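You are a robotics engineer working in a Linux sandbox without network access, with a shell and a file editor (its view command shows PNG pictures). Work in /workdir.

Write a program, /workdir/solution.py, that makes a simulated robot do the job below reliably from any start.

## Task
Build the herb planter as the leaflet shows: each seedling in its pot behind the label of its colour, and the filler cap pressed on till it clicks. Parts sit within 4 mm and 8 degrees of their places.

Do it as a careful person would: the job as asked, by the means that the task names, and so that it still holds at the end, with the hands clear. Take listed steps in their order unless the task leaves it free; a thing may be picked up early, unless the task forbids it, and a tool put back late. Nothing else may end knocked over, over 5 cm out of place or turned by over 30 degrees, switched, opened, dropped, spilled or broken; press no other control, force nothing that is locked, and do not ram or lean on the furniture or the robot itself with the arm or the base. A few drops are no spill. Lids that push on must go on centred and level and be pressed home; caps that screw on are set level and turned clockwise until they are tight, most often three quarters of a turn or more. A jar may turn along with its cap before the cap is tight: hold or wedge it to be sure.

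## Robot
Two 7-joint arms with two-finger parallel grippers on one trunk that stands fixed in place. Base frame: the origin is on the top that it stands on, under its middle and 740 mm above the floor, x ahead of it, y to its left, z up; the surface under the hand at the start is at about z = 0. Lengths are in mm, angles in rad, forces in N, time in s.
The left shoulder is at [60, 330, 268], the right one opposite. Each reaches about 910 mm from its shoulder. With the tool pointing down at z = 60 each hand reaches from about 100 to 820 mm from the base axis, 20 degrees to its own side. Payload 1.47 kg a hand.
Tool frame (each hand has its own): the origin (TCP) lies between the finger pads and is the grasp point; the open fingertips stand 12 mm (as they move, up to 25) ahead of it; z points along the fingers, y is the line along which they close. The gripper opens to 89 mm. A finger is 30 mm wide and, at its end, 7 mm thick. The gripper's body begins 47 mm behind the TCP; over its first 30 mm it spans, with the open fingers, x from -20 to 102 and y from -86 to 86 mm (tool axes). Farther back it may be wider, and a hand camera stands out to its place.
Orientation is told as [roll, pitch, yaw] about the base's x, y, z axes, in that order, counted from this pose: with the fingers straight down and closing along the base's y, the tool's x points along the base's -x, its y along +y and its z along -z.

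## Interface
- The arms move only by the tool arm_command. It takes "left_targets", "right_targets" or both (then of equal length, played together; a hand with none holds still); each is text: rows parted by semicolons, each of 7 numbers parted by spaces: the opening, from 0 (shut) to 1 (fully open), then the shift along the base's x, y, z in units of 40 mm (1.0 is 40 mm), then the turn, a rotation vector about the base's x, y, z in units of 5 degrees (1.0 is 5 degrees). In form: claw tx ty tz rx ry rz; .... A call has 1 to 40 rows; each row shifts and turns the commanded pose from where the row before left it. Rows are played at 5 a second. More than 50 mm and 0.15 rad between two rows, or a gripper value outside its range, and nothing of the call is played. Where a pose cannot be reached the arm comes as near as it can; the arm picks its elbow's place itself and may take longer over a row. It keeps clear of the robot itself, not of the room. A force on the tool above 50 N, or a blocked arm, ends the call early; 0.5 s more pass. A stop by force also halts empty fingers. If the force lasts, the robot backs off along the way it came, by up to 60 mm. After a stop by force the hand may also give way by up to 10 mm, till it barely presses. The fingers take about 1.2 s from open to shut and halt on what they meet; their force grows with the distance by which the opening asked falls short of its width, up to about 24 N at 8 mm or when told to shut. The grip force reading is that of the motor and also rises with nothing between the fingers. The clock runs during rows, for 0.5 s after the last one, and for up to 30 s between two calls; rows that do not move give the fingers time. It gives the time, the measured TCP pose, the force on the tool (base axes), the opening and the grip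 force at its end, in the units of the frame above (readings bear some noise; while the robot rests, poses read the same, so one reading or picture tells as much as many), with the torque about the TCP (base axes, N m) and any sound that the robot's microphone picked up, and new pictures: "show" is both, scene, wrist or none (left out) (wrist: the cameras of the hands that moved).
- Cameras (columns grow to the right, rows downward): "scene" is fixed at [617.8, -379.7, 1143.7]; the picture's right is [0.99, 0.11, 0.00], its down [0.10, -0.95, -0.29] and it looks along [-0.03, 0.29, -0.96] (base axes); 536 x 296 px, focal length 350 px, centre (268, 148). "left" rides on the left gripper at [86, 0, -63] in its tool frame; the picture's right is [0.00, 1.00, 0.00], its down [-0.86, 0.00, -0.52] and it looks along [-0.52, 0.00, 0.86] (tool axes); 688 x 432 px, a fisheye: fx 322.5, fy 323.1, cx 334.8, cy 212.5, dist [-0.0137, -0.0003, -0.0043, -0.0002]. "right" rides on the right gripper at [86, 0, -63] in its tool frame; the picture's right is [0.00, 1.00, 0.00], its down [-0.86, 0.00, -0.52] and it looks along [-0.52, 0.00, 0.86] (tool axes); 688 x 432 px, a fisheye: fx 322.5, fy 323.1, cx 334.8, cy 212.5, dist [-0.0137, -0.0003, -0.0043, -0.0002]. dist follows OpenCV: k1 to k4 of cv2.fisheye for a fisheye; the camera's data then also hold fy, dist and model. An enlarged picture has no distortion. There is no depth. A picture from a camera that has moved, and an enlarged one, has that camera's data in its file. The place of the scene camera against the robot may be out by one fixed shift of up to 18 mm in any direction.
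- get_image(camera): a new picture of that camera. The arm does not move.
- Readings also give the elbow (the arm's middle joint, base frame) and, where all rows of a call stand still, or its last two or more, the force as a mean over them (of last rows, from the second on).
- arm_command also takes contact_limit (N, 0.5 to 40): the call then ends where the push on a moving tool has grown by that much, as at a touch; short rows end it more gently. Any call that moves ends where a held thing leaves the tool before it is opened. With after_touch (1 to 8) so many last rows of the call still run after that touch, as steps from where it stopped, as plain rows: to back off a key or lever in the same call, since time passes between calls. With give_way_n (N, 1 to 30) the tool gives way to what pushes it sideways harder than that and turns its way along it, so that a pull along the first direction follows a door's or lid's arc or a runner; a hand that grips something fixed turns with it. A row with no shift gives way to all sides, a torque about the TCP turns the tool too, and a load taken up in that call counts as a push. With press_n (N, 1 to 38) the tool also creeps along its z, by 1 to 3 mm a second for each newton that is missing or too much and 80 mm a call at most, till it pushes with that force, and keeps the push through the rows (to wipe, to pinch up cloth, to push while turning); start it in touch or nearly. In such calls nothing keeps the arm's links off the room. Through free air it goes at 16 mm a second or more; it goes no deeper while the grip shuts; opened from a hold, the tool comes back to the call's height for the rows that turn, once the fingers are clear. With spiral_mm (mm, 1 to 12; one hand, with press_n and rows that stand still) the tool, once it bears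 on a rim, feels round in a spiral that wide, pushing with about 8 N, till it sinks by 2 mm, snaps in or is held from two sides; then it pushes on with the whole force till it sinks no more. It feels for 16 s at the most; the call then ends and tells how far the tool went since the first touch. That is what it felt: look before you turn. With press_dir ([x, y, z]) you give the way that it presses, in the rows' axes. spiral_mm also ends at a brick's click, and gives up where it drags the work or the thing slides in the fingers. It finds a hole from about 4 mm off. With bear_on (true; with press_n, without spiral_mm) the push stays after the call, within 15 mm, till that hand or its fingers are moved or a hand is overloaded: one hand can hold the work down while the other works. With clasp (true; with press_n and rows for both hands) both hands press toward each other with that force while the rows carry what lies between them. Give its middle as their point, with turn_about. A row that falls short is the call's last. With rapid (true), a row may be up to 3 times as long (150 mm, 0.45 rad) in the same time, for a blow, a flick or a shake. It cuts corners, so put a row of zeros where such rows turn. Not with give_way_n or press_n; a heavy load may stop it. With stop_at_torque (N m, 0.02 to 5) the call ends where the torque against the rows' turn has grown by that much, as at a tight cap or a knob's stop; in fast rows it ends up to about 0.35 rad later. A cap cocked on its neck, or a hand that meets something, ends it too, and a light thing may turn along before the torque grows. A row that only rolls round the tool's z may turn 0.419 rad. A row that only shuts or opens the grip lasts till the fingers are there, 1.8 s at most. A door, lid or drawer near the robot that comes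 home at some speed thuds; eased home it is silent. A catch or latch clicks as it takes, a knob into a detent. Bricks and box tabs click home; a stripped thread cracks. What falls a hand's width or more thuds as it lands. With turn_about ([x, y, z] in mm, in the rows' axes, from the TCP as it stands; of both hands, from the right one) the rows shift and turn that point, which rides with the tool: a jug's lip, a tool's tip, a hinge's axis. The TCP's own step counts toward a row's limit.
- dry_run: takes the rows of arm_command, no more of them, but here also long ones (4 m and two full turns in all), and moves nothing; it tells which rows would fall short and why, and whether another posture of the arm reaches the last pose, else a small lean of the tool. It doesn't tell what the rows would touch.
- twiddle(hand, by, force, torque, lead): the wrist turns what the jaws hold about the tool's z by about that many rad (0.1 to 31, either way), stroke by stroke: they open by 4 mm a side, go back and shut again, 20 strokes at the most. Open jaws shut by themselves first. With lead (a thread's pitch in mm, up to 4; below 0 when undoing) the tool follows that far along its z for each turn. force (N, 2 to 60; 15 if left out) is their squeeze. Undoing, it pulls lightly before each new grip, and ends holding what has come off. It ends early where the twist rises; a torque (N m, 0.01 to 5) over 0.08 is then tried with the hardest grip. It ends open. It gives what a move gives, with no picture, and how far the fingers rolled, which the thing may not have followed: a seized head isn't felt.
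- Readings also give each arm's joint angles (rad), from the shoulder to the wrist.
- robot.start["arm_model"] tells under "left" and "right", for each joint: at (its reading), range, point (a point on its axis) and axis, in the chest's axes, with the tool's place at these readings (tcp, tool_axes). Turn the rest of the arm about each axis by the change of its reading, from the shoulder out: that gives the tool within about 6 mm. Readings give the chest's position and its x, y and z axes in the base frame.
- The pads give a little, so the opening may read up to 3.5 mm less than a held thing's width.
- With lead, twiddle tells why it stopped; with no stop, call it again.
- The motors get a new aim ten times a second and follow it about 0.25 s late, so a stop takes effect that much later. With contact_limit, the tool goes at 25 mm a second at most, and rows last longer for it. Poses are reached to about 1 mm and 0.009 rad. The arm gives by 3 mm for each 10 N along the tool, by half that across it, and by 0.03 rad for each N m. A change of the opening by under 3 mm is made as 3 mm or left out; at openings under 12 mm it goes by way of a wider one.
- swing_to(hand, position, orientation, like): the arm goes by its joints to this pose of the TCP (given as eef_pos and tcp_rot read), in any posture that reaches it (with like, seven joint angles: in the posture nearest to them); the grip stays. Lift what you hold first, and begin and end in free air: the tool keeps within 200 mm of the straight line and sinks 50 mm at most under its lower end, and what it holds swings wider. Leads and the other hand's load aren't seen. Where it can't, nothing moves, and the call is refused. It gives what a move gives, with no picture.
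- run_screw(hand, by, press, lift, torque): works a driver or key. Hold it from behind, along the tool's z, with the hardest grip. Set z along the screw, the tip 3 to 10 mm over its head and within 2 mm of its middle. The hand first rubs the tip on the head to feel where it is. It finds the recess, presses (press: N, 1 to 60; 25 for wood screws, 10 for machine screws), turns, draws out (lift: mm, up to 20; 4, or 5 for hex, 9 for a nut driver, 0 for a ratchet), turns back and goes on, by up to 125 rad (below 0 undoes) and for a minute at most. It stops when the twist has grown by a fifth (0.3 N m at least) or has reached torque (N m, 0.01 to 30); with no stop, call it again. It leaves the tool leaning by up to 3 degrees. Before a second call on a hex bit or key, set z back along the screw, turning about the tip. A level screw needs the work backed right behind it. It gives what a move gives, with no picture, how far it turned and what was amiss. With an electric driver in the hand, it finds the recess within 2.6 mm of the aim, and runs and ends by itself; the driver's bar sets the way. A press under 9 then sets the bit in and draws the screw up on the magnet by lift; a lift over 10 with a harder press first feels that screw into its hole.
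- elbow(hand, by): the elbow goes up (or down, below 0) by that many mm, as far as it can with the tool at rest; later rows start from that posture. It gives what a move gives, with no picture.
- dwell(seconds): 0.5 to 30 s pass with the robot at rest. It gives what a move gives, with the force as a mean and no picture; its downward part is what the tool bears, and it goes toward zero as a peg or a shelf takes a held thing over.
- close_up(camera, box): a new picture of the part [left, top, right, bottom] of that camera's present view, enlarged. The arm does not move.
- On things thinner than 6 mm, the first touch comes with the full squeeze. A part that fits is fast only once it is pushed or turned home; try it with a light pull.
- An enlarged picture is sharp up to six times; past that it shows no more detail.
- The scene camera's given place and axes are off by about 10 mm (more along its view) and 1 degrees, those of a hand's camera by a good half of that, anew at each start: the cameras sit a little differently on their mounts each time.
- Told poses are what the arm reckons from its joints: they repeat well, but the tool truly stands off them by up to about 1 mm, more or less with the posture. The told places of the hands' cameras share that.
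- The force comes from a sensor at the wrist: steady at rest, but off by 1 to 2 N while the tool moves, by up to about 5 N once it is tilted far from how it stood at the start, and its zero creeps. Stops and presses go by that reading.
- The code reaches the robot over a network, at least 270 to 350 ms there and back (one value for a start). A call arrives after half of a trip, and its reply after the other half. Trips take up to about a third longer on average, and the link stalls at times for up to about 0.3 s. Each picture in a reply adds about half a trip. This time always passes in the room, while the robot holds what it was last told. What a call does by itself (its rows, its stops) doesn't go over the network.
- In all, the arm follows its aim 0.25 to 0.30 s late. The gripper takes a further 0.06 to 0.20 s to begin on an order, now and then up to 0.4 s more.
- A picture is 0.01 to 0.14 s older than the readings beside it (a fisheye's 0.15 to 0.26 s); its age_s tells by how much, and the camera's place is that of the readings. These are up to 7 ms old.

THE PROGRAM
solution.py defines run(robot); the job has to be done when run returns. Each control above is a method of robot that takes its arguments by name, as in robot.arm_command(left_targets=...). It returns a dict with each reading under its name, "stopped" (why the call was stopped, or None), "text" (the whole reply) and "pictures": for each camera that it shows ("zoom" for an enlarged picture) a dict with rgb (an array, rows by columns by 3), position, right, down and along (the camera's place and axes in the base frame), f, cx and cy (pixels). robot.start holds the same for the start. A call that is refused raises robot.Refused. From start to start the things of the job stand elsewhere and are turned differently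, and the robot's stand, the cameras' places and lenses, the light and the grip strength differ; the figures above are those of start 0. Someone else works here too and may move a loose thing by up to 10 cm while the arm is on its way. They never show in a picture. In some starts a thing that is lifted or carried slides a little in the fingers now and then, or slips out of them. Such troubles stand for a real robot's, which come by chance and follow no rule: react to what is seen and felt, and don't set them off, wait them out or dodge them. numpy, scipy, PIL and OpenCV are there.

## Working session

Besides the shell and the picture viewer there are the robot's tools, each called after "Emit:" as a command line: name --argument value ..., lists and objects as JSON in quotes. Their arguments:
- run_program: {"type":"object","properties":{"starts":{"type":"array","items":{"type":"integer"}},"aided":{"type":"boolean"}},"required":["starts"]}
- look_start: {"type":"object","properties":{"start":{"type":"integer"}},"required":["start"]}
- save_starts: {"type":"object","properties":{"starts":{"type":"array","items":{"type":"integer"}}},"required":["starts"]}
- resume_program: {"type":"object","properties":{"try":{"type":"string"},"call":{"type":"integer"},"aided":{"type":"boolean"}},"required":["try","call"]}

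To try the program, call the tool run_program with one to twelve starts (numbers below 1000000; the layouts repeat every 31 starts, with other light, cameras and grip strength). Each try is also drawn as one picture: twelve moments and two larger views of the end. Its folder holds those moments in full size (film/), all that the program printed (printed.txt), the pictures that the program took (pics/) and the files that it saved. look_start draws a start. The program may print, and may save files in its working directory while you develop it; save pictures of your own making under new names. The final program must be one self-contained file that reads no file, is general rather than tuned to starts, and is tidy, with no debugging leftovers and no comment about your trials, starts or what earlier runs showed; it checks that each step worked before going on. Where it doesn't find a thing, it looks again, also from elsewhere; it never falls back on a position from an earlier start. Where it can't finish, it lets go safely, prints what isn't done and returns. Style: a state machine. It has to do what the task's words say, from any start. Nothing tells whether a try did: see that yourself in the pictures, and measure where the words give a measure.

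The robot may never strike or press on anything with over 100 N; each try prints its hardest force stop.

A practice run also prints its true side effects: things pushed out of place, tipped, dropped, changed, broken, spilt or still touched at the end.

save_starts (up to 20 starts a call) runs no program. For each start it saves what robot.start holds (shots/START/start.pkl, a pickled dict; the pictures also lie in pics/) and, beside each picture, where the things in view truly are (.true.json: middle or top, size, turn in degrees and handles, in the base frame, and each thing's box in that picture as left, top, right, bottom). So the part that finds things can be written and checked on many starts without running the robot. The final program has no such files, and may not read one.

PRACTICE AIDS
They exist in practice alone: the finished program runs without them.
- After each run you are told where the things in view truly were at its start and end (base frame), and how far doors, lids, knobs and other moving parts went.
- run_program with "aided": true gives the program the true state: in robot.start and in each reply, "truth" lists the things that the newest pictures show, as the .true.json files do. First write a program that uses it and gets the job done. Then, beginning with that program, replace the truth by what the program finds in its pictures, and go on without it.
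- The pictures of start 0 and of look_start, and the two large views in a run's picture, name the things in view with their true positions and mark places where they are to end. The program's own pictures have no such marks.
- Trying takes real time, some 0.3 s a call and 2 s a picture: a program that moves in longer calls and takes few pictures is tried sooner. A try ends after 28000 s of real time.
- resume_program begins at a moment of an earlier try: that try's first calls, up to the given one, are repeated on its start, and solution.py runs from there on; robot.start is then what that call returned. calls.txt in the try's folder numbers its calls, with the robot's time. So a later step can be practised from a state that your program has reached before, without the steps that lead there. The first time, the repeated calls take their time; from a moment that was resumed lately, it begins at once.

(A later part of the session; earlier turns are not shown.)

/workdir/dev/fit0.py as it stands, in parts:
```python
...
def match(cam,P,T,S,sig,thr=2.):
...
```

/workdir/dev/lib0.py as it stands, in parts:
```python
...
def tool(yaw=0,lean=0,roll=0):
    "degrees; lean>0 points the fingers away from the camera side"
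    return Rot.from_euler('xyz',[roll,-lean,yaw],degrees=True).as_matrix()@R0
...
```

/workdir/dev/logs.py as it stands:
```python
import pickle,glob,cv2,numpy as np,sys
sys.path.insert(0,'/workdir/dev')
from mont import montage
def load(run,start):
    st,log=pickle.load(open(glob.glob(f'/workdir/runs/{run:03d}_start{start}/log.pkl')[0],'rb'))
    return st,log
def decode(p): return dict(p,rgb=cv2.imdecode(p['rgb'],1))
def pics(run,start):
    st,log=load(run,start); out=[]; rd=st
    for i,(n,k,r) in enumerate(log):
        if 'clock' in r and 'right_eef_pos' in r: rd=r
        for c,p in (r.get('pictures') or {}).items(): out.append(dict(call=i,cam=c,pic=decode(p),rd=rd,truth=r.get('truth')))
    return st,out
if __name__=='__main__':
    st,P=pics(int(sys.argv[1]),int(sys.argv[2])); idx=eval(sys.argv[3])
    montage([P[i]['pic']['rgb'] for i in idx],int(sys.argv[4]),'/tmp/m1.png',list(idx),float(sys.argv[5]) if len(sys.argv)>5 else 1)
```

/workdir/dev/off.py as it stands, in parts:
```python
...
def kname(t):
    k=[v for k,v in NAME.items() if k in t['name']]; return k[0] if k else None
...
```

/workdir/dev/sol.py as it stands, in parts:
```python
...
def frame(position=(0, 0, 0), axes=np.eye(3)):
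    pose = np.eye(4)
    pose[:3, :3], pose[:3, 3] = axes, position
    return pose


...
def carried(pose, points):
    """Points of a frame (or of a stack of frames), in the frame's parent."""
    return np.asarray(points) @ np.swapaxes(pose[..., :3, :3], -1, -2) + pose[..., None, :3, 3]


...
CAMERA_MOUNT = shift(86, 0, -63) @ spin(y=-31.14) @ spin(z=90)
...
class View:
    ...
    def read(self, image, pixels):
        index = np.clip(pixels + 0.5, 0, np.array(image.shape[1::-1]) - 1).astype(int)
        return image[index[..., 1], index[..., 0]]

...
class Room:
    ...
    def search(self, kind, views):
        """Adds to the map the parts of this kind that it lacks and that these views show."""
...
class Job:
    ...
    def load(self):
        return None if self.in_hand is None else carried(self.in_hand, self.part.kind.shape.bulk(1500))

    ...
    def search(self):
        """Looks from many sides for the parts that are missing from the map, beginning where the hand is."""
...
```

```bash
cd /workdir/dev && cat > tr.sh <<'EOF'
#!/bin/bash
# tr.sh run start from to
f=$(printf '/workdir/runs/%03d_start%s/trace.txt' $1 $2)
awk -v a="$3" -v b="$4" '$0~a{f=1} f&&b!=""&&$0~b{exit} f' $f | grep -v '\] > ' | sed 's/np.float64//g; s/stopped in row \([0-9]*\) (right hand): /row \1 /' | cut -c1-${W:-200}
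EOF
chmod +x tr.sh; ./tr.sh 13 7 'plan purple label' | grep -v 'free (\|search cap 1 \[\]' | head -120
```

```text
[317  614s p102] plan purple label [692.  71.  30.] cost 3.3 w 38 take (691.5 63.8 64.4) r(0.1 29.8 -90.3) leave (409.2 -315.8 102.4) r(0.0 30.1 -90.4) [0] 5
[320  622s p103] look (691.5 71.2 10.0) r(0.0 0.0 0.4) E0.57 C0.59 truth [692.0, 71.0, 31.0] yaw 0.0 tilt 0
[322  624s p104] look (691.5 71.4 9.9) r(-0.0 -0.0 -0.1) E0.68 C0.53 truth [692.0, 71.0, 31.0] yaw 0.0 tilt 0
[322  624s p104] both (691.5 71.4 9.9) r(-0.0 -0.0 -0.0)
[324  629s p104] descend 28.4 left -0.0 F [ 1.1  1.2 -1.3]  None
[325  631s p104] shut 38.1 27.4 F [ 0.8  0.8 -1. ] off [-0.23 -0.97 -0.12]
[326  631s p105] held (0.1 0.2 -0.2) r(0.0 -0.0 0.0) E0.43 C0.45 TRUE-est [-0.2  0.6 -0.3] tilt 1/0
[328  634s p106] in hand still E0.59 C0.48 best E0.64 C0.50 (0.2 -1.5 -3.2) r(-0.8 -0.1 0.1) w 38.1 27.2 TRUE-est [-0.3 -0.1 -0.3] tilt 1/0
[331  643s p107] in hand still E0.51 C0.56 best E0.66 C0.43 (-0.0 -0.2 -0.4) r(-1.5 -0.1 -0.3) w 38.1 26.9 TRUE-est [-0.1  1.1 -0.1] tilt 1/0
[331  643s p107] planter (435.1 -271.7 41.5) r(-0.2 0.0 -0.5) E0.59 C0.79
[331  643s p107] miss [-0.13 -0.57 -8.3 ] askew 0.4
[333  645s p108] in hand still E0.49 C0.54 best E0.72 C0.40 (0.0 -0.1 0.4) r(-1.6 -0.2 -0.4) w 38.1 26.8 TRUE-est [-0.1  0.6  0. ] tilt 1/0
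[333  645s p108] SLID
[333  645s p108] planter (435.2 -271.5 41.8) r(-0.2 0.0 -0.5) E0.61 C0.79
[333  645s p108] miss [ 0.43  0.73 -0.55] askew 1.7
[335  647s p109] in hand still E0.64 C0.43 best E0.71 C0.94 (0.1 -9.5 2.0) r(-13.4 -0.1 -0.2) w 38.1 26.9 TRUE-est [-1.2  0.8 -0.6] tilt 1/0
[335  647s p109] SLID
[335  647s p109] planter (435.0 -271.6 41.7) r(-0.2 0.0 -0.5) E0.61 C0.76
[335  647s p109] miss [-0.4   8.78 -1.4 ] askew 13.5
[337  650s p110] in hand still E0.38 C0.95 best E0.75 C0.88 (0.0 -1.1 -1.8) r(-0.8 0.0 0.5) w 38.1 27.0 TRUE-est [1.6 0.3 3.5] tilt 15/0
[337  650s p110] SLID
[337  650s p110] planter (435.2 -271.8 41.8) r(-0.2 -0.0 -0.5) E0.66 C0.81
[337  650s p110] miss [-0.83  1.17  1.35] askew 0.9
[339  656s p110] descend 21.4 left 1.0 F [1.3 1.4 0.3]  None
[339  656s p110] insert (0, 0) early 0.0 short -1.5
[342  659s p111] planter (435.3 -271.6 41.6) r(-0.3 -0.1 -0.6) E0.66 C0.78
[342  659s p111] check purple label (-1.3 -2.2 -0.3) r(-0.5 -0.2 0.8) off 2.5 E0.40 C0.89 truth [410.0, -303.0, 63.0] yaw 0.0 tilt 56
[343  659s p111] plan yellow label [692. -24.  30.] cost 1.8 w 38 take (691.5 -28.5 63.8) r(-0.0 19.0 -90.2) leave (479.7 -313.7 102.4) r(0.1 19.7 -90.5) [0] 13
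[346  667s p112] look (691.8 -22.7 10.0) r(-0.0 -0.0 179.6) E0.52 C0.55 truth [692.0, -24.0, 31.0] yaw 0.0 tilt 0
[348  669s p113] look (691.7 -22.8 9.8) r(0.0 0.0 179.9) E0.68 C0.65 truth [692.0, -24.0, 31.0] yaw 0.0 tilt 0
[348  669s p113] both (691.7 -22.8 9.9) r(-0.0 -0.0 179.8)
[350  674s p113] descend 27.4 left -0.4 F [ 0.8  0.5 -1. ]  None
[351  676s p113] shut 38.1 27.0 F [ 1.   0.6 -0.8] off [-0.1  -1.05  0.16]
[352  676s p114] held (0.1 -0.0 0.0) r(0.0 0.1 -0.2) E0.50 C0.65 TRUE-est [-1.1  0.3 -0.5] tilt 0/0
[354  678s p115] in hand still E0.63 C0.77 best E0.65 C0.78 (0.0 0.3 0.4) r(0.7 0.1 -0.2) w 38.1 26.8 TRUE-est [-0.8  0.4 -0.4] tilt 0/0
[357  686s p116] in hand still E0.51 C0.93 best E0.62 C0.93 (0.1 0.2 1.5) r(1.4 -0.1 -0.0) w 38.1 27.5 TRUE-est [-1.1  0.8 -0.8] tilt 1/0
[357  686s p116] planter (434.6 -271.4 41.5) r(0.1 -0.0 -0.4) E0.61 C0.74
[357  686s p116] miss [ -0.92   0.12 -10.11] askew 0.6
[359  689s p117] in hand still E0.54 C0.90 best E0.57 C0.86 (-0.1 -1.6 0.8) r(-1.5 0.0 0.1) w 38.1 27.1 TRUE-est [-0.7  0.8 -1. ] tilt 1/0
[359  689s p117] planter (434.1 -271.2 42.1) r(0.2 -0.3 -0.3) E0.61 C0.73
[359  689s p117] miss [-0.41 -0.32  0.89] askew 0.8
[361  694s p117] descend 21.4 left 2.3 F [0.4 0.5 2.3]  None
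[361  694s p117] insert (0, 0) early 0.0 short -0.2
[364  698s p118] planter (434.8 -271.1 41.2) r(0.1 -0.1 -0.5) E0.66 C0.74
[364  698s p118] check yellow label (0.0 0.9 0.2) r(1.0 -0.7 -0.6) off 0.6 E0.52 C0.81 truth [480.0, -310.0, 69.0] yaw -1.0 tilt 0
[365  698s p118] plan gauge [764.  27.  47.] cost 1.7 w 15 take (756.7 24.1 91.8) r(-0.7 30.4 -165.4) leave (531.5 -248.1 102.7) r(-0.1 30.1 -165.5) [0] 57
[367  705s p119] look (765.7 26.4 10.0) r(0.0 -0.0 -0.0) E0.61 C0.42 truth [765.0, 26.0, 48.0] yaw 0.0 tilt 0
[369  707s p120] look (765.8 26.3 9.9) r(0.0 -0.0 0.0) E0.62 C0.61 truth [765.0, 26.0, 48.0] yaw 0.0 tilt 0
[369  707s p120] both (765.8 26.4 10.0) r(0.0 -0.0 -0.0)
[371  712s p120] descend 35.3 left 0.3 F [ 0.7  0.  -1.7]  None
[372  714s p120] shut 14.7 27.6 F [ 0.8  0.  -1.8] off [ 0.2  -0.36  0.03]
[373  714s p121] held (-0.3 -0.2 -0.1) r(-0.2 0.2 -0.0) E0.55 C0.57 TRUE-est [-0.6 -0.  -0.4] tilt 0/0
[375  717s p122] in hand still E0.69 C0.62 best E0.69 C0.63 (-0.3 -0.0 -0.8) r(-0.0 0.1 0.0) w 14.7 28.0 TRUE-est [-0.7  0.3 -0. ] tilt 0/0
[377  722s p123] in hand still E0.70 C0.86 best E0.70 C0.86 (0.0 0.0 0.0) r(0.0 0.0 -0.0) w 14.7 28.2 TRUE-est [-0.1  0.5 -0.2] tilt 1/0
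[377  722s p123] planter (434.5 -272.2 41.5) r(-0.0 0.3 -0.4) E0.70 C0.85
[377  722s p123] miss [-0.71 -1.75 -9.7 ] askew 0.8
[379  724s p124] in hand still E0.72 C0.85 best E0.72 C0.85 (0.0 -0.0 0.0) r(0.0 0.0 0.0) w 14.7 28.1 TRUE-est [ 0.1  0.5 -0.3] tilt 0/0
[379  724s p124] planter (434.8 -271.7 41.8) r(-0.1 0.1 -0.6) E0.54 C0.72
[379  724s p124] miss [0.37 0.57 0.14] askew 0.4
[381  732s p124] descend 47.3 left 2.4 F [ 0.2 -0.4  4. ]  None
[381  732s p124] insert (0, 0) early 0.0 short -0.1
[384  736s p125] planter (433.8 -272.0 41.7) r(0.1 0.1 -0.4) E0.75 C0.78
[384  736s p125] check gauge (1.6 -0.2 0.1) r(-0.4 -0.3 0.0) off 1.3 E0.55 C0.50 truth [540.0, -247.0, 58.0] yaw 0.0 tilt 0
[385  736s p125] plan cap [716. -72.  19.] cost 0.9 w 26 take (713.8 -72.0 46.2) r(-0.3 10.0 179.9) leave (535.9 -293.0 88.2) r(0.0 9.8 134.6) [0] 99
[388  743s p126] look (716.9 -70.4 10.0) r(0.0 0.0 -0.0) E0.80 C0.93 truth [717.0, -71.0, 20.0] yaw 7.0 tilt 0
[390  746s p127] look (719.9 -65.9 10.0) r(-0.0 -0.0 -0.0) E0.04 C0.00 truth [768.0, -26.0, 20.0] yaw 8.0 tilt 0
[390  746s p127] search cap 1 [(array([768., -26.,  18.]), 0, (0.89))]
[391  746s p127] plan cap [768. -26.  18.] cost 2.1 w 26 take (762.7 -31.5 46.5) r(-0.5 30.1 -135.3) leave (535.8 -302.1 89.8) r(-0.2 30.0 -105.5) [0] 32
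[394  753s p128] look (767.3 -26.0 10.0) r(-0.0 0.0 -0.0) E0.85 C0.94 truth [768.0, -26.0, 20.0] yaw 8.0 tilt 0
[396  755s p129] look (767.5 -26.0 9.8) r(-0.0 0.0 -0.0) E0.74 C0.96 truth [768.0, -26.0, 20.0] yaw 8.0 tilt 0
[396  755s p129] both (767.4 -26.0 9.8) r(-0.0 0.0 -0.0)
[398  760s p129] descend 23.8 left 0.1 F [ 0.9 -0.3 -1.7]  None
[399  762s p129] shut 25.6 28.3 F [ 1.1  0.3 -1.7] off [ 0.92 -1.28 -0.11]
[400  762s p130] held (0.1 0.2 -0.1) r(-0.1 0.1 -0.0) E0.56 C0.93 TRUE-est [ 0.2  0.3 -0.7] tilt 1/0
[402  764s p131] in hand still E0.72 C0.91 best E0.85 C0.95 (-1.8 -1.6 -2.0) r(-5.1 5.2 -0.2) w 25.6 27.7 TRUE-est [-0.1  0.6  0.1] tilt 1/0
[405  771s p132] in hand still E0.58 C0.89 best E0.74 C0.95 (-2.0 -1.9 -2.7) r(-5.1 5.0 -0.2) w 25.6 27.4 TRUE-est [-0.5  0.6 -0.7] tilt 1/0
[405  771s p132] planter (434.4 -270.8 41.3) r(0.0 0.2 -0.3) E0.59 C0.64
[405  771s p132] miss [-0.23  0.78 -9.73] askew 0.3
[407  773s p133] in hand still E0.60 C0.88 best E0.82 C0.95 (-2.0 -1.8 -3.0) r(-4.9 4.8 -0.2) w 25.6 28.0 TRUE-est [-0.4  0.5 -0.4] tilt 1/0
[407  773s p133] SLID
[407  773s p133] planter (434.2 -270.6 42.3) r(-0.0 -0.4 -0.1) E0.62 C0.68
[407  773s p133] miss [1.43 3.22 5.04] askew 7.2
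[409  776s p134] in hand still E0.87 C0.93 best E0.87 C0.93 (-0.0 0.0 -0.0) r(-0.0 0.0 0.0) w 25.6 27.6 TRUE-est [ 2.5  0.8 -2.2] tilt 7/0
[409  776s p134] planter (434.2 -271.4 41.4) r(-0.0 0.1 -0.4) E0.64 C0.70
[409  776s p134] miss [-0.07 -0.74 -1.5 ] askew 0.6
[411  781s p134] descend 16.6 left 4.7 F [ 1.2  0.1 -1.7] row 9 the force on the tool changed by as muc None
[411  781s p134] insert (0, 0) early 0.0 short 2.2
[414  785s p135] planter (434.2 -271.3 42.0) r(-0.0 -0.2 -0.2) E0.60 C0.79
[414  785s p135] check cap (-3.0 -1.5 -0.2) r(-0.3 0.3 -0.0) off 3.3 E0.35 C0.00 truth [529.0, -698.0, -730.0] yaw -61.0 tilt 180
[417  791s p136] planter (435.4 -271.7 42.4) r(-0.1 0.1 -0.3) E0.66 C0.79
[417  791s p136] check cap (0.2 -0.7 -0.3) r(0.1 0.8 0.0) off 0.9 E0.27 C0.00 truth [529.0, -698.0, -730.0] yaw -61.0 tilt 180
[420  797s p137] planter (435.3 -271.9 42.1) r(0.1 0.1 -0.3) E0.67 C0.72
[420  797s p137] check cap (0.3 -0.5 -0.2) r(0.0 0.4 0.0) off 0.6 E0.29 C0.00 truth [529.0, -698.0, -730.0] yaw -61.0 tilt 180
[484  935s p158] Cannot go on: no cap is to be seen
[485  938s p158] Not done: cap, the cap's click
[485  938s p158] calls 485 clock 937.6 cpu 109
```

```bash
cd /workdir/dev && cat > slips.py <<'EOF'
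from off import *
import re
for d in sorted(glob.glob('/workdir/runs/*_start*')):
    run,start=map(int,re.search(r'(\d+)_start(\d+)',d).groups())
    if run<int(sys.argv[1]): continue
    try: tr=open(d+'/trace.txt').read().split('\n'); st,log=load(run,start)
    except Exception: continue
    P=[(c,p,r.get('truth')) for n,k,r in log for c,p in (r.get('pictures') or {}).items()]
    kind=ref=None; n=0; worst=0
    for l in tr:
        m=re.match(r'\[ *(\d+) +\d+s p(\d+)\] (.*)',l)
        if not m: continue
        p=int(m[2])-1; t=m[3]
        if t.startswith('plan ') or t.startswith('detour'): kind=re.match(r'(?:plan|detour)(?: left| right)? ([a-z ]+?) (\[|cost)',t)[1]
        if t.startswith(('in hand','held')):
            c,pic,truth=P[p]; tool=frame(pic['position'],np.array([pic['right'],pic['down'],pic['along']]).T)@inv(CAMERA_MOUNT)
            T=[x for x in truth or [] if kname(x)==kind]
            if not T:
                if truth: print('  ',run,start,kind,'p',p,'not in view',t[:120])
                continue
            x=min(T,key=lambda x:norm(x['centre']-tool[:3,3])); c=carried(inv(tool),[x['centre']])[0]
            if t.startswith('held'): ref=c; continue
            n+=1; dd=norm(c-ref)
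            if dd>2.2: print('  ',run,start,kind,'p',p,'moved',(c-ref).round(1),'tilt',x['tilt'],t[8:110]); ref=c
    print(run,start,n,'pictures in hand')
EOF
python slips.py 9; ./tr.sh 13 14 'plan cloche' | grep -v 'free (' | tail -75 | cut -c1-170
```

```text
[306  581s p95] shut 13.9 27.3 F [0.8 0.  0.1] off [ 0.12 -0.48  0.18]
[307  581s p96] held (0.2 0.2 0.9) r(-0.2 0.0 -0.0) E0.69 C0.04 TRUE-est [ 1.  -1.3  0.4] tilt 0/0
[309  583s p97] in hand still E0.60 C0.05 best E0.61 C0.05 (0.1 0.0 -0.1) r(0.0 0.0 0.0) w 13.9 27.6 TRUE-est [ 0.8 -1.2  0. ] tilt 0/0
[311  588s p98] in hand still E0.40 C0.51 best E0.56 C0.53 (-0.0 0.1 -1.1) r(-0.2 0.0 0.0) w 13.7 28.1 TRUE-est [1.2 0.3 1.7] tilt 1/0
[311  588s p98] SLID
[311  588s p98] planter (437.1 -286.3 43.0) r(0.1 -0.1 0.5) E0.73 C0.93
[311  588s p98] miss [  1.08   0.74 -38.76] askew 0.5
[313  591s p99] in hand still E0.65 C0.55 best E0.67 C0.54 (0.0 -0.0 0.1) r(-0.0 0.1 0.0) w 13.7 28.0 TRUE-est [1.  0.3 0.1] tilt 1/0
[313  591s p99] planter (437.1 -286.5 43.3) r(0.1 -0.1 0.5) E0.78 C0.90
[313  591s p99] miss [-0.09  0.6  -0.01] askew 0.5
[315  597s p99] descend 21.5 left 2.2 F [ 0.4 -0.1  0.7] row 11 the force on the tool changed by as mu None
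[315  597s p99] insert (0, 0) early 0.0 short -0.3
[318  601s p100] planter (436.8 -286.2 43.1) r(0.2 0.0 0.5) E0.69 C0.90
[318  601s p100] check cloche (1.4 0.2 -0.1) r(-0.5 -0.5 0.0) off 1.1 E0.67 C0.70 truth [343.0, -271.0, 88.0] yaw -2.0 tilt 0
[319  601s p100] plan cloche [ 117. -121.   51.] cost 1.0 w 14 take (120.9 -118.0 105.9) r(0.1 -19.8 -150.0) leave (415.7 -270.4 143.6) r(-0.2 -20.0 -149.5) [0] 222
[322  608s p101] look (115.3 -120.1 10.3) r(-0.0 -0.0 0.0) E0.68 C0.69 truth [115.0, -119.0, 50.0] yaw 0.0 tilt 0
[324  611s p102] look (115.3 -120.0 10.6) r(-0.0 -0.0 0.0) E0.66 C0.58 truth [115.0, -119.0, 50.0] yaw 0.0 tilt 0
[324  611s p102] both (115.5 -120.0 10.7) r(-0.1 -0.1 0.0)
[326  616s p102] descend 27.2 left 0.0 F [0.2 0.2 0.3]  None
[327  618s p102] shut 13.9 27.4 F [ 0.2 -0.2  0.3] off [ 0.7  -0.57  0.13]
[328  618s p103] held (0.3 -0.3 0.4) r(-0.2 -0.0 0.0) E0.61 C0.02 TRUE-est [ 0.6 -1.3  0.6] tilt 0/0
[330  620s p104] in hand still E0.54 C0.04 best E0.61 C0.05 (-2.5 -1.4 2.1) r(-1.8 3.2 -0.0) w 13.9 27.3 TRUE-est [-0.3 -0.9  0.5] tilt 0/0
[333  628s p105] in hand still E0.54 C0.01 best E0.56 C0.01 (0.3 0.3 0.7) r(-0.1 0.3 0.0) w 13.9 27.8 TRUE-est [ 1.3 -0.1  0.2] tilt 1/0
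[333  628s p105] planter (436.4 -287.2 42.4) r(-0.1 0.0 0.4) E0.85 C0.93
[333  628s p105] miss [  0.66  -1.19 -39.19] askew 0.2
[335  631s p106] in hand still E0.51 C0.03 best E0.58 C0.03 (-2.6 -1.6 2.0) r(-2.0 3.3 -0.0) w 13.9 27.7 TRUE-est [ 1.5 -0.7 -0.6] tilt 1/0
[335  631s p106] planter (436.6 -287.2 42.3) r(-0.1 -0.0 0.5) E0.85 C0.94
[335  631s p106] miss [-0.1  -0.44  0.31] askew 0.2
[337  637s p106] descend 21.5 left 2.5 F [ 0.9 -0.7  0.4] row 11 the force on the tool changed by as mu None
[337  637s p106] insert (0, 0) early 0.0 short -0.0
[340  641s p107] planter (436.7 -287.4 42.2) r(-0.1 0.0 0.4) E0.79 C0.81
[340  641s p107] check cloche (1.2 -1.0 1.2) r(-0.7 -0.0 0.0) off 1.8 E0.68 C0.74 truth [413.0, -273.0, 88.0] yaw 0.0 tilt 0
[341  641s p107] plan cloche [ 87. 222.  26.] cost 11.9 w 14 take (138.1 239.8 35.4) r(39.2 37.8 51.0) leave (481.4 -284.6 141.9) r(0.1 -44.9 90.4) [0] 3
[345  654s p108] look (51.1 208.8 24.8) r(0.5 88.2 24.2) E0.49 C0.58 truth [86.0, 224.0, 28.0] yaw 114.0 tilt 90
[347  656s p109] look (52.2 208.1 27.1) r(0.3 88.0 24.1) E0.53 C0.00 truth [86.0, 224.0, 28.0] yaw 114.0 tilt 90
[347  656s p109] search cloche 1 []
[354  672s p110] search cloche 1 []
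[357  678s p111] search cloche 1 []
[360  686s p112] search cloche 1 []
[363  694s p113] search cloche 1 []
[366  702s p114] search cloche 1 []
[369  709s p115] search cloche 1 []
[372  714s p116] search cloche 1 []
[375  719s p117] search cloche 1 []
[378  724s p118] search cloche 1 []
[382  731s p119] search cloche 1 []
[385  736s p120] search cloche 1 []
[388  744s p121] search cloche 1 []
[391  750s p122] search cloche 1 [(array([ 87., 225.,  29.]), 89, (0.45))]
[395  756s p123] refused cost 11.7 (138.1 241.4 39.2) r(38.6 36.8 49.6) (481.4 -284.6 141.9) r(0.1 -44.9 90.4)
[396  756s p123] refused cost 13.2 (137.8 245.0 37.2) r(27.4 55.8 46.9) (483.3 -281.2 143.0) r(0.1 -30.0 105.4)
[397  756s p123] refused cost 16.3 (136.0 246.4 40.6) r(0.0 -44.0 -156.6) (473.7 -281.5 141.9) r(0.0 44.9 -134.6)
[398  756s p123] refused cost 18.0 (136.0 246.4 40.6) r(-0.0 44.0 23.4) (481.4 -284.6 141.9) r(0.1 -44.9 90.4)
[399  756s p123] refused cost 20.7 (87.0 217.6 40.8) r(-33.4 -24.7 -140.6) (491.1 -283.6 85.5) r(-0.1 60.0 -44.7)
[400  756s p123] refused cost 21.2 (87.0 217.6 40.8) r(33.4 24.7 39.4) (491.0 -264.0 85.5) r(0.0 -60.1 -134.6)
[401  756s p123] refused cost 22.0 (85.0 218.9 37.3) r(-30.0 1.0 -156.6) (486.1 -265.3 84.1) r(167.2 89.9 -132.3)
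[402  756s p123] refused cost 11.7 (138.1 241.4 39.2) r(38.6 36.8 49.6) (214.8 72.4 103.5) r(0.0 -45.0 -15.0)
[403  756s p123] refused cost 13.2 (137.8 245.0 37.2) r(27.4 55.8 46.9) (218.6 73.5 104.6) r(0.0 -30.0 -30.0)
[404  756s p123] refused cost 16.4 (136.0 246.4 40.6) r(0.0 -44.0 -156.6) (228.0 59.2 103.5) r(-0.0 45.0 -75.0)
[405  756s p123] refused cost 18.0 (136.0 246.4 40.6) r(-0.0 44.0 23.4) (214.8 72.4 103.5) r(0.0 -45.0 -15.0)
[406  756s p123] refused cost 19.7 (87.0 217.6 40.8) r(-33.4 -24.7 -140.6) (232.2 57.6 47.1) r(0.0 60.0 -60.0)
[407  756s p123] refused cost 11.1 (57.1 208.4 41.1) r(-21.1 44.1 -171.3) (193.7 82.1 50.9) r(0.0 46.0 158.4)
[408  756s p123] refused cost 11.7 (138.1 241.4 39.2) r(38.6 36.8 49.6) (246.5 20.5 50.0) r(-0.0 44.0 -66.6)
[409  756s p123] refused cost 13.2 (137.8 245.0 37.2) r(27.4 55.8 46.9) (247.0 19.4 46.9) r(-0.0 59.0 -66.6)
[410  756s p123] refused cost 16.0 (136.0 246.4 40.6) r(0.0 -44.0 -156.6) (274.5 -44.9 50.1) r(0.0 -44.0 158.4)
[411  756s p123] refused cost 17.0 (64.9 211.7 41.6) r(16.6 -25.1 16.5) (201.5 79.0 51.5) r(-0.0 -26.0 -21.6)
[412  756s p123] refused cost 17.1 (64.9 211.7 41.6) r(-16.6 25.1 -163.5) (201.5 79.0 51.5) r(0.0 26.0 158.4)
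[413  756s p123] refused cost 17.6 (64.8 210.2 36.9) r(-30.0 1.0 -156.6) (200.4 -15.5 47.6) r(0.0 1.0 158.4)
[414  756s p123] refused cost 18.0 (64.8 210.2 36.9) r(30.0 -1.0 23.4) (200.9 79.3 47.6) r(-0.0 -1.0 -21.6)
[415  756s p123] refused cost 18.0 (136.0 246.4 40.6) r(-0.0 44.0 23.4) (246.5 20.5 50.0) r(-0.0 44.0 -66.6)
[416  756s p123] refused cost 19.4 (87.0 217.6 40.8) r(-33.4 -24.7 -140.6) (222.1 -24.1 52.1) r(0.0 -29.0 158.4)
[417  756s p123] refused cost 20.4 (87.0 217.6 40.8) r(33.4 24.7 39.4) (224.1 72.3 52.1) r(-0.0 29.0 -66.6)
[417  756s p123] Cannot go on: the cloche cannot be taken where it lies
[418  775s p123] Not done: cloche, green label, purple label, yellow label, gauge, cap, the cap's click
[418  775s p123] calls 418 clock 775.1 cpu 111Traceback (most recent call last):
  File "/workdir/dev/slips.py", line 23, in <module>
    n+=1; dd=norm(c-ref)
                  ~^~~~
TypeError: unsupported operand type(s) for -: 'float' and 'NoneType'
```

```bash
cd /workdir/dev && ls -la . src && wc -l src/* && cat mk.sh && cat src/10_geometry.py src/20_arm.py
```

```text
.:
total 264
drwxr-xr-x 4 agent agent  4096 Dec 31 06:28 .
drwxr-xr-x 7 agent agent  4096 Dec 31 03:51 ..
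-rw-r--r-- 1 agent agent   402 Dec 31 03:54 a1.py
-rw-r--r-- 1 agent agent  1523 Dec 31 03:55 a2.py
-rw-r--r-- 1 agent agent  1525 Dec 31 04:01 a3.py
-rw-r--r-- 1 agent agent  2406 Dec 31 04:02 a4.py
-rw-r--r-- 1 agent agent   368 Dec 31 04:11 a5.py
-rw-r--r-- 1 agent agent   728 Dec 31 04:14 a6.py
-rw-r--r-- 1 agent agent  3502 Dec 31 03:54 ba.py
-rw-r--r-- 1 agent agent  1878 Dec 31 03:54 cam0.py
-rw-r--r-- 1 agent agent   465 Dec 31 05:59 d1.py
-rw-r--r-- 1 agent agent   565 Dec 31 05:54 d2.py
-rw-r--r-- 1 agent agent  1087 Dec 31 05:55 d3.py
-rw-r--r-- 1 agent agent   536 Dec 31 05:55 d4.py
-rw-r--r-- 1 agent agent  1237 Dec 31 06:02 d5.py
-rw-r--r-- 1 agent agent   899 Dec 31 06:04 d6.py
-rw-r--r-- 1 agent agent   803 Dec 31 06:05 d7.py
-rw-r--r-- 1 agent agent   943 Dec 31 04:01 deck11.pkl
-rw-r--r-- 1 agent agent  1001 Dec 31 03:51 e1.py
-rw-r--r-- 1 agent agent  2458 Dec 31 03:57 e2.py
-rw-r--r-- 1 agent agent  4037 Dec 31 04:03 e3.py
-rw-r--r-- 1 agent agent   950 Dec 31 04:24 e4.py
-rw-r--r-- 1 agent agent  6684 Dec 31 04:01 fit0.py
-rw-r--r-- 1 agent agent  2811 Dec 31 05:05 harness.py
-rw-r--r-- 1 agent agent   965 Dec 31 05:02 held.py
-rw-r--r-- 1 agent agent  1427 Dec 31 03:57 kin0.py
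-rw-r--r-- 1 agent agent  2579 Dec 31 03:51 lib0.py
-rw-r--r-- 1 agent agent   822 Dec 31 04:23 logs.py
-rwxr-xr-x 1 agent agent   315 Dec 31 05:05 mk.sh
-rw-r--r-- 1 agent agent   945 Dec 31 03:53 mont.py
-rw-r--r-- 1 agent agent  2552 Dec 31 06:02 off.py
-rw-r--r-- 1 agent agent  1383 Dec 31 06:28 slips.py
-rw-r--r-- 1 agent agent 82686 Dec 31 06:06 sol.py
drwxr-xr-x 2 agent agent  4096 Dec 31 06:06 src
drwxr-xr-x 2 agent agent  4096 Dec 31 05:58 src_v1
-rw-r--r-- 1 agent agent  2037 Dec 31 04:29 t1.py
-rw-r--r-- 1 agent agent   660 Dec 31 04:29 t2.py
-rw-r--r-- 1 agent agent   702 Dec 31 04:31 t3.py
-rw-r--r-- 1 agent agent   951 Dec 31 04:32 t4.py
-rw-r--r-- 1 agent agent  1349 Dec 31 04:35 t5.py
-rw-r--r-- 1 agent agent   497 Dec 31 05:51 t6.py
-rw-r--r-- 1 agent agent  1269 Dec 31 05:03 t7.py
-rw-r--r-- 1 agent agent   590 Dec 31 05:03 t8.py
-rwxr-xr-x 1 agent agent   272 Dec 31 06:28 tr.sh
-rw-r--r-- 1 agent agent  1440 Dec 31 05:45 x_probe.py

src:
total 104
drwxr-xr-x 2 agent agent  4096 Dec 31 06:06 .
drwxr-xr-x 4 agent agent  4096 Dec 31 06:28 ..
-rw-r--r-- 1 agent agent  2304 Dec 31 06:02 10_geometry.py
-rw-r--r-- 1 agent agent  6475 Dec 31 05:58 20_arm.py
-rw-r--r-- 1 agent agent  5513 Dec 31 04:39 30_shapes.py
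-rw-r--r-- 1 agent agent  7778 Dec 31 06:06 35_parts.py
-rw-r--r-- 1 agent agent 13845 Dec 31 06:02 40_view.py
-rw-r--r-- 1 agent agent 13568 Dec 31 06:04 50_room.py
-rw-r--r-- 1 agent agent  5555 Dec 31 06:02 60_plan.py
-rw-r--r-- 1 agent agent 27552 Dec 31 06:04 70_job.py
   71 src/10_geometry.py
  139 src/20_arm.py
  105 src/30_shapes.py
  170 src/35_parts.py
  284 src/40_view.py
  260 src/50_room.py
  101 src/60_plan.py
  519 src/70_job.py
 1649 total
#!/bin/bash
cd /workdir/dev; cat src/*.py > sol.py
if [ "$1" = dev ]; then cat sol.py $2 harness.py > ../solution.py; fi
if [ "$1" = final ]; then grep -v '^ *note(' sol.py > ../solution.py; fi
printf '\nnote = lambda *a: None\ntruth_of = lambda p: ""\ntruth_in_hand = lambda *a: ""\npr = lambda T: ""\n' >> sol.py
"""Builds the herb planter of the leaflet.

The wrist camera finds every part by its colour and measures it by fitting a model of its edges. The trough goes
on to the work mat; the other parts follow in the leaflet's order, each measured again in the fingers just above
its seat and checked by a picture once it is let go. Lengths are in mm and angles in degrees; poses are 4 x 4 frames.
"""
from dataclasses import dataclass, replace
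from functools import cached_property
from itertools import chain, islice, product

import cv2
import numpy as np
from numpy.linalg import inv, norm
from scipy.ndimage import affine_transform, binary_erosion, gaussian_filter1d
from scipy.spatial.transform import Rotation


# ---------------------------------------------------------------------------------------------------- frames

def frame(position=(0, 0, 0), axes=np.eye(3)):
    pose = np.eye(4)
    pose[:3, :3], pose[:3, 3] = axes, position
    return pose


def shift(x=0.0, y=0.0, z=0.0):
    return frame((x, y, z))


def spin(x=0.0, y=0.0, z=0.0):
    """The frame turned by this rotation vector."""
    return frame(axes=Rotation.from_rotvec((x, y, z), degrees=True).as_matrix())


def carried(pose, points):
    """Points of a frame (or of a stack of frames), in the frame's parent."""
    return np.asarray(points) @ np.swapaxes(pose[..., :3, :3], -1, -2) + pose[..., None, :3, 3]


def turn_between(start, goal):
    return Rotation.from_matrix(goal[:3, :3] @ start[:3, :3].T).as_rotvec(degrees=True)


def angle_between(a, b):
    return np.degrees(np.arctan2(norm(np.cross(a, b)), np.dot(a, b)))


def tilt_of(pose):
    return angle_between(pose[:3, 2], (0, 0, 1))


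def yaw_of(pose):
    return np.degrees(np.arctan2(pose[1, 0] - pose[0, 1], pose[0, 0] + pose[1, 1]))


def levelled(pose, height):
    """The pose stood upright at this height."""
    return shift(*pose[:2, 3], height) @ spin(z=yaw_of(pose))


def distance(a, b):
    return norm(a[:3, 3] - b[:3, 3])


def box_surface(low, high, step):
    """Points on the faces of a box."""
    counts = np.ceil((np.array(high) - low) / step).astype(int) + 1
    index = np.indices(counts).reshape(3, -1).T
    on_face = ((index == 0) | (index == counts - 1)).any(axis=1)
    return low + index[on_face] / (counts - 1) * (np.array(high) - low)


# ---------------------------------------------------------------------------------------------------- the arms

FULL_OPENING = 89.0
WRIST_BEHIND_TCP = 270.0
HAND_DOWN = np.diag([-1.0, 1.0, -1.0, 1.0])
CAMERA_MOUNT = shift(86, 0, -63) @ spin(y=-31.14) @ spin(z=90)


def tool_pose(position, yaw, lean=0.0):
    """The hand pointing down, turned by yaw; a positive lean lowers its camera."""
    return frame(position) @ spin(z=yaw) @ spin(y=-lean) @ HAND_DOWN


def aimed_at(target, reach, yaw, lean):
    """The pose of the hand from which its camera looks at the target from that far."""
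    camera = tool_pose((0, 0, 0), yaw, lean) @ CAMERA_MOUNT
    return tool_pose(np.array(target) - reach * camera[:3, 2] - camera[:3, 3], yaw, lean)


def fingertip(opening):
    """How far the fingertips stand ahead of the TCP."""
    return np.interp(opening, (0, 15, 30, 45, 60, 89), (24.6, 25.3, 25.0, 23.5, 21.2, 12.4))


def finger_pieces(opening):
    """Pads, ribs and links of both fingers, as point sets in the tool frame."""
    tip, half = fingertip(opening), opening / 2
    one = [box_surface((-16, half, tip - 40), (16, half + 7, tip), 4),
           box_surface((-8, half + 7, tip - 40), (8, half + 12, tip - 8), 5),
           box_surface((-16, half, -50), (16, half + 26, tip - 40), 8),
           box_surface((-16, 0, -77), (16, half + 43, -42), 10)]
    return one + [piece * (1, -1, 1) for piece in one]


def hand_points(*openings):
    body = [box_surface((-20, -50, -105), (104, 50, -47), 12), box_surface((-48, -62, -260), (48, 62, -77), 16)]
    return np.vstack(body + [piece for opening in openings for piece in finger_pieces(opening)])


class Arm:
    """One arm with its gripper and wrist camera."""

    def __init__(self, robot, side):
        self.robot, self.side, self.sounds = robot, side, []
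        self.take_in(robot.start)
        chest = frame(robot.start['chest position'], np.array(robot.start['chest axes']).T)
        self.shoulder = carried(chest, robot.start['arm_model'][side]['point'])[1]
        self.asked = min(self.width, FULL_OPENING)
        self.mount_error, self.white_balance = np.eye(4), np.ones(3)

    def take_in(self, reading):
        axes = Rotation.from_euler('xyz', reading[self.side + '_tcp_rot']).as_matrix()
        self.reading, self.pose = reading, frame(reading[self.side + '_eef_pos'], axes) @ HAND_DOWN
        if reading.get('heard'):
            self.sounds.append(str(reading['heard']))

    @property
    def width(self):
        return self.reading[self.side + '_gripper_width']

    @property
    def force(self):
        return np.array(self.reading[self.side + '_contact_force'])

    def posture(self, pose):
        """The wrist's distance and bearing from the shoulder, and the tool's twist (0 to 360) against that bearing."""
        wrist = pose[:3, 3] - WRIST_BEHIND_TCP * pose[:3, 2] - self.shoulder
        bearing = np.degrees(np.arctan2(wrist[1], wrist[0]))
        return norm(wrist), bearing, (yaw_of(pose @ HAND_DOWN) - bearing) % 360

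    def strain(self, pose):
        """0 for a comfortable pose, growing toward the ends of the arm's reach and the wrist's roll."""
        reach, _, twist = self.posture(pose)
        if not (215 < reach < 712 and 14 < twist < 346):
            return np.inf
        return max(0, reach - 660) / 15 + max(0, 300 - reach) / 30 + (abs(twist - 180) / 150) ** 4

    def track(self, start, goal):
        """Poses on the straight way from start to goal, with the wrist rolling the way round that it can."""
        ends = []
        for pose in (start, goal):
            yaw = sum(self.posture(pose)[1:])
            ends.append(np.r_[pose[:3, 3], yaw, turn_between(HAND_DOWN, spin(z=-yaw) @ pose)])
        change = ends[1] - ends[0]
        count = int(max(norm(change[:3]) / 30, (abs(change[3]) + norm(change[4:])) / 7)) + 2
        return [frame(e[:3]) @ spin(z=e[3]) @ spin(*e[4:]) @ HAND_DOWN for e in np.linspace(*ends, count)]

    def rows(self, poses, step=40.0, turn_step=8.0):
        """Rows of arm_command through these poses; a repeated pose gives a row that stands still."""
        rows = []
        for start, goal in zip(poses, poses[1:]):
            move, turn = goal[:3, 3] - start[:3, 3], turn_between(start, goal)
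            count = int(max(norm(move) / step, norm(turn) / turn_step)) + 1
            row = np.r_[self.asked / FULL_OPENING, move / count / 40, turn / count / 5]
            rows += [' '.join(f'{value:.5f}' for value in row)] * count
        return rows

    def play(self, rows, **options):
        """Plays the rows; tells why they were stopped, or None."""
        for first in range(0, len(rows), 40):
            targets = {self.side + '_targets': '; '.join(rows[first:first + 40])}
            self.take_in(self.robot.arm_command(**targets, **options))
            if self.reading['stopped']:
                return self.reading['stopped']
        return None

    def follow(self, poses, step=40.0, **options):
        return self.play(self.rows([self.pose, *poses], step), **options)

    def set_opening(self, opening):
        self.asked = float(np.clip(opening, 0, FULL_OPENING))
        self.follow([self.pose] * 2)

    def can_follow(self, poses):
        """Whether the arm can go through these poses from where it is."""
        poses = [self.pose, *poses]
        sparse = poses[::len(poses) // 36 + 1] + poses[-1:]
        try:
            reply = self.robot.dry_run(**{self.side + '_targets': '; '.join(self.rows(sparse, 1000, 170))})
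        except self.robot.Refused:
            return False
        return 'every row is in reach' in reply['text']

    def swing_to(self, pose):
        """Goes by the joints to this pose, with the elbow up and the wrist in the middle of its roll."""
        _, bearing, twist = self.posture(pose)
        sign = 1 if self.side == 'right' else -1
        like = [sign * np.radians(bearing), 0, 0, 1.9, 0, 1.3, sign * np.radians(180 - twist)]
        orientation = Rotation.from_matrix((pose @ HAND_DOWN)[:3, :3]).as_euler('xyz')
        self.take_in(self.robot.swing_to(hand=self.side, position=pose[:3, 3].tolist(),
                                         orientation=orientation.tolist(), like=[float(q) for q in like]))

    def push_down(self, force, **options):
        self.follow([self.pose] * 5, press_n=force, press_dir=[0, 0, -1], **options)

    def picture(self):
        return self.robot.get_image(camera=self.side)['pictures'][self.side]
```

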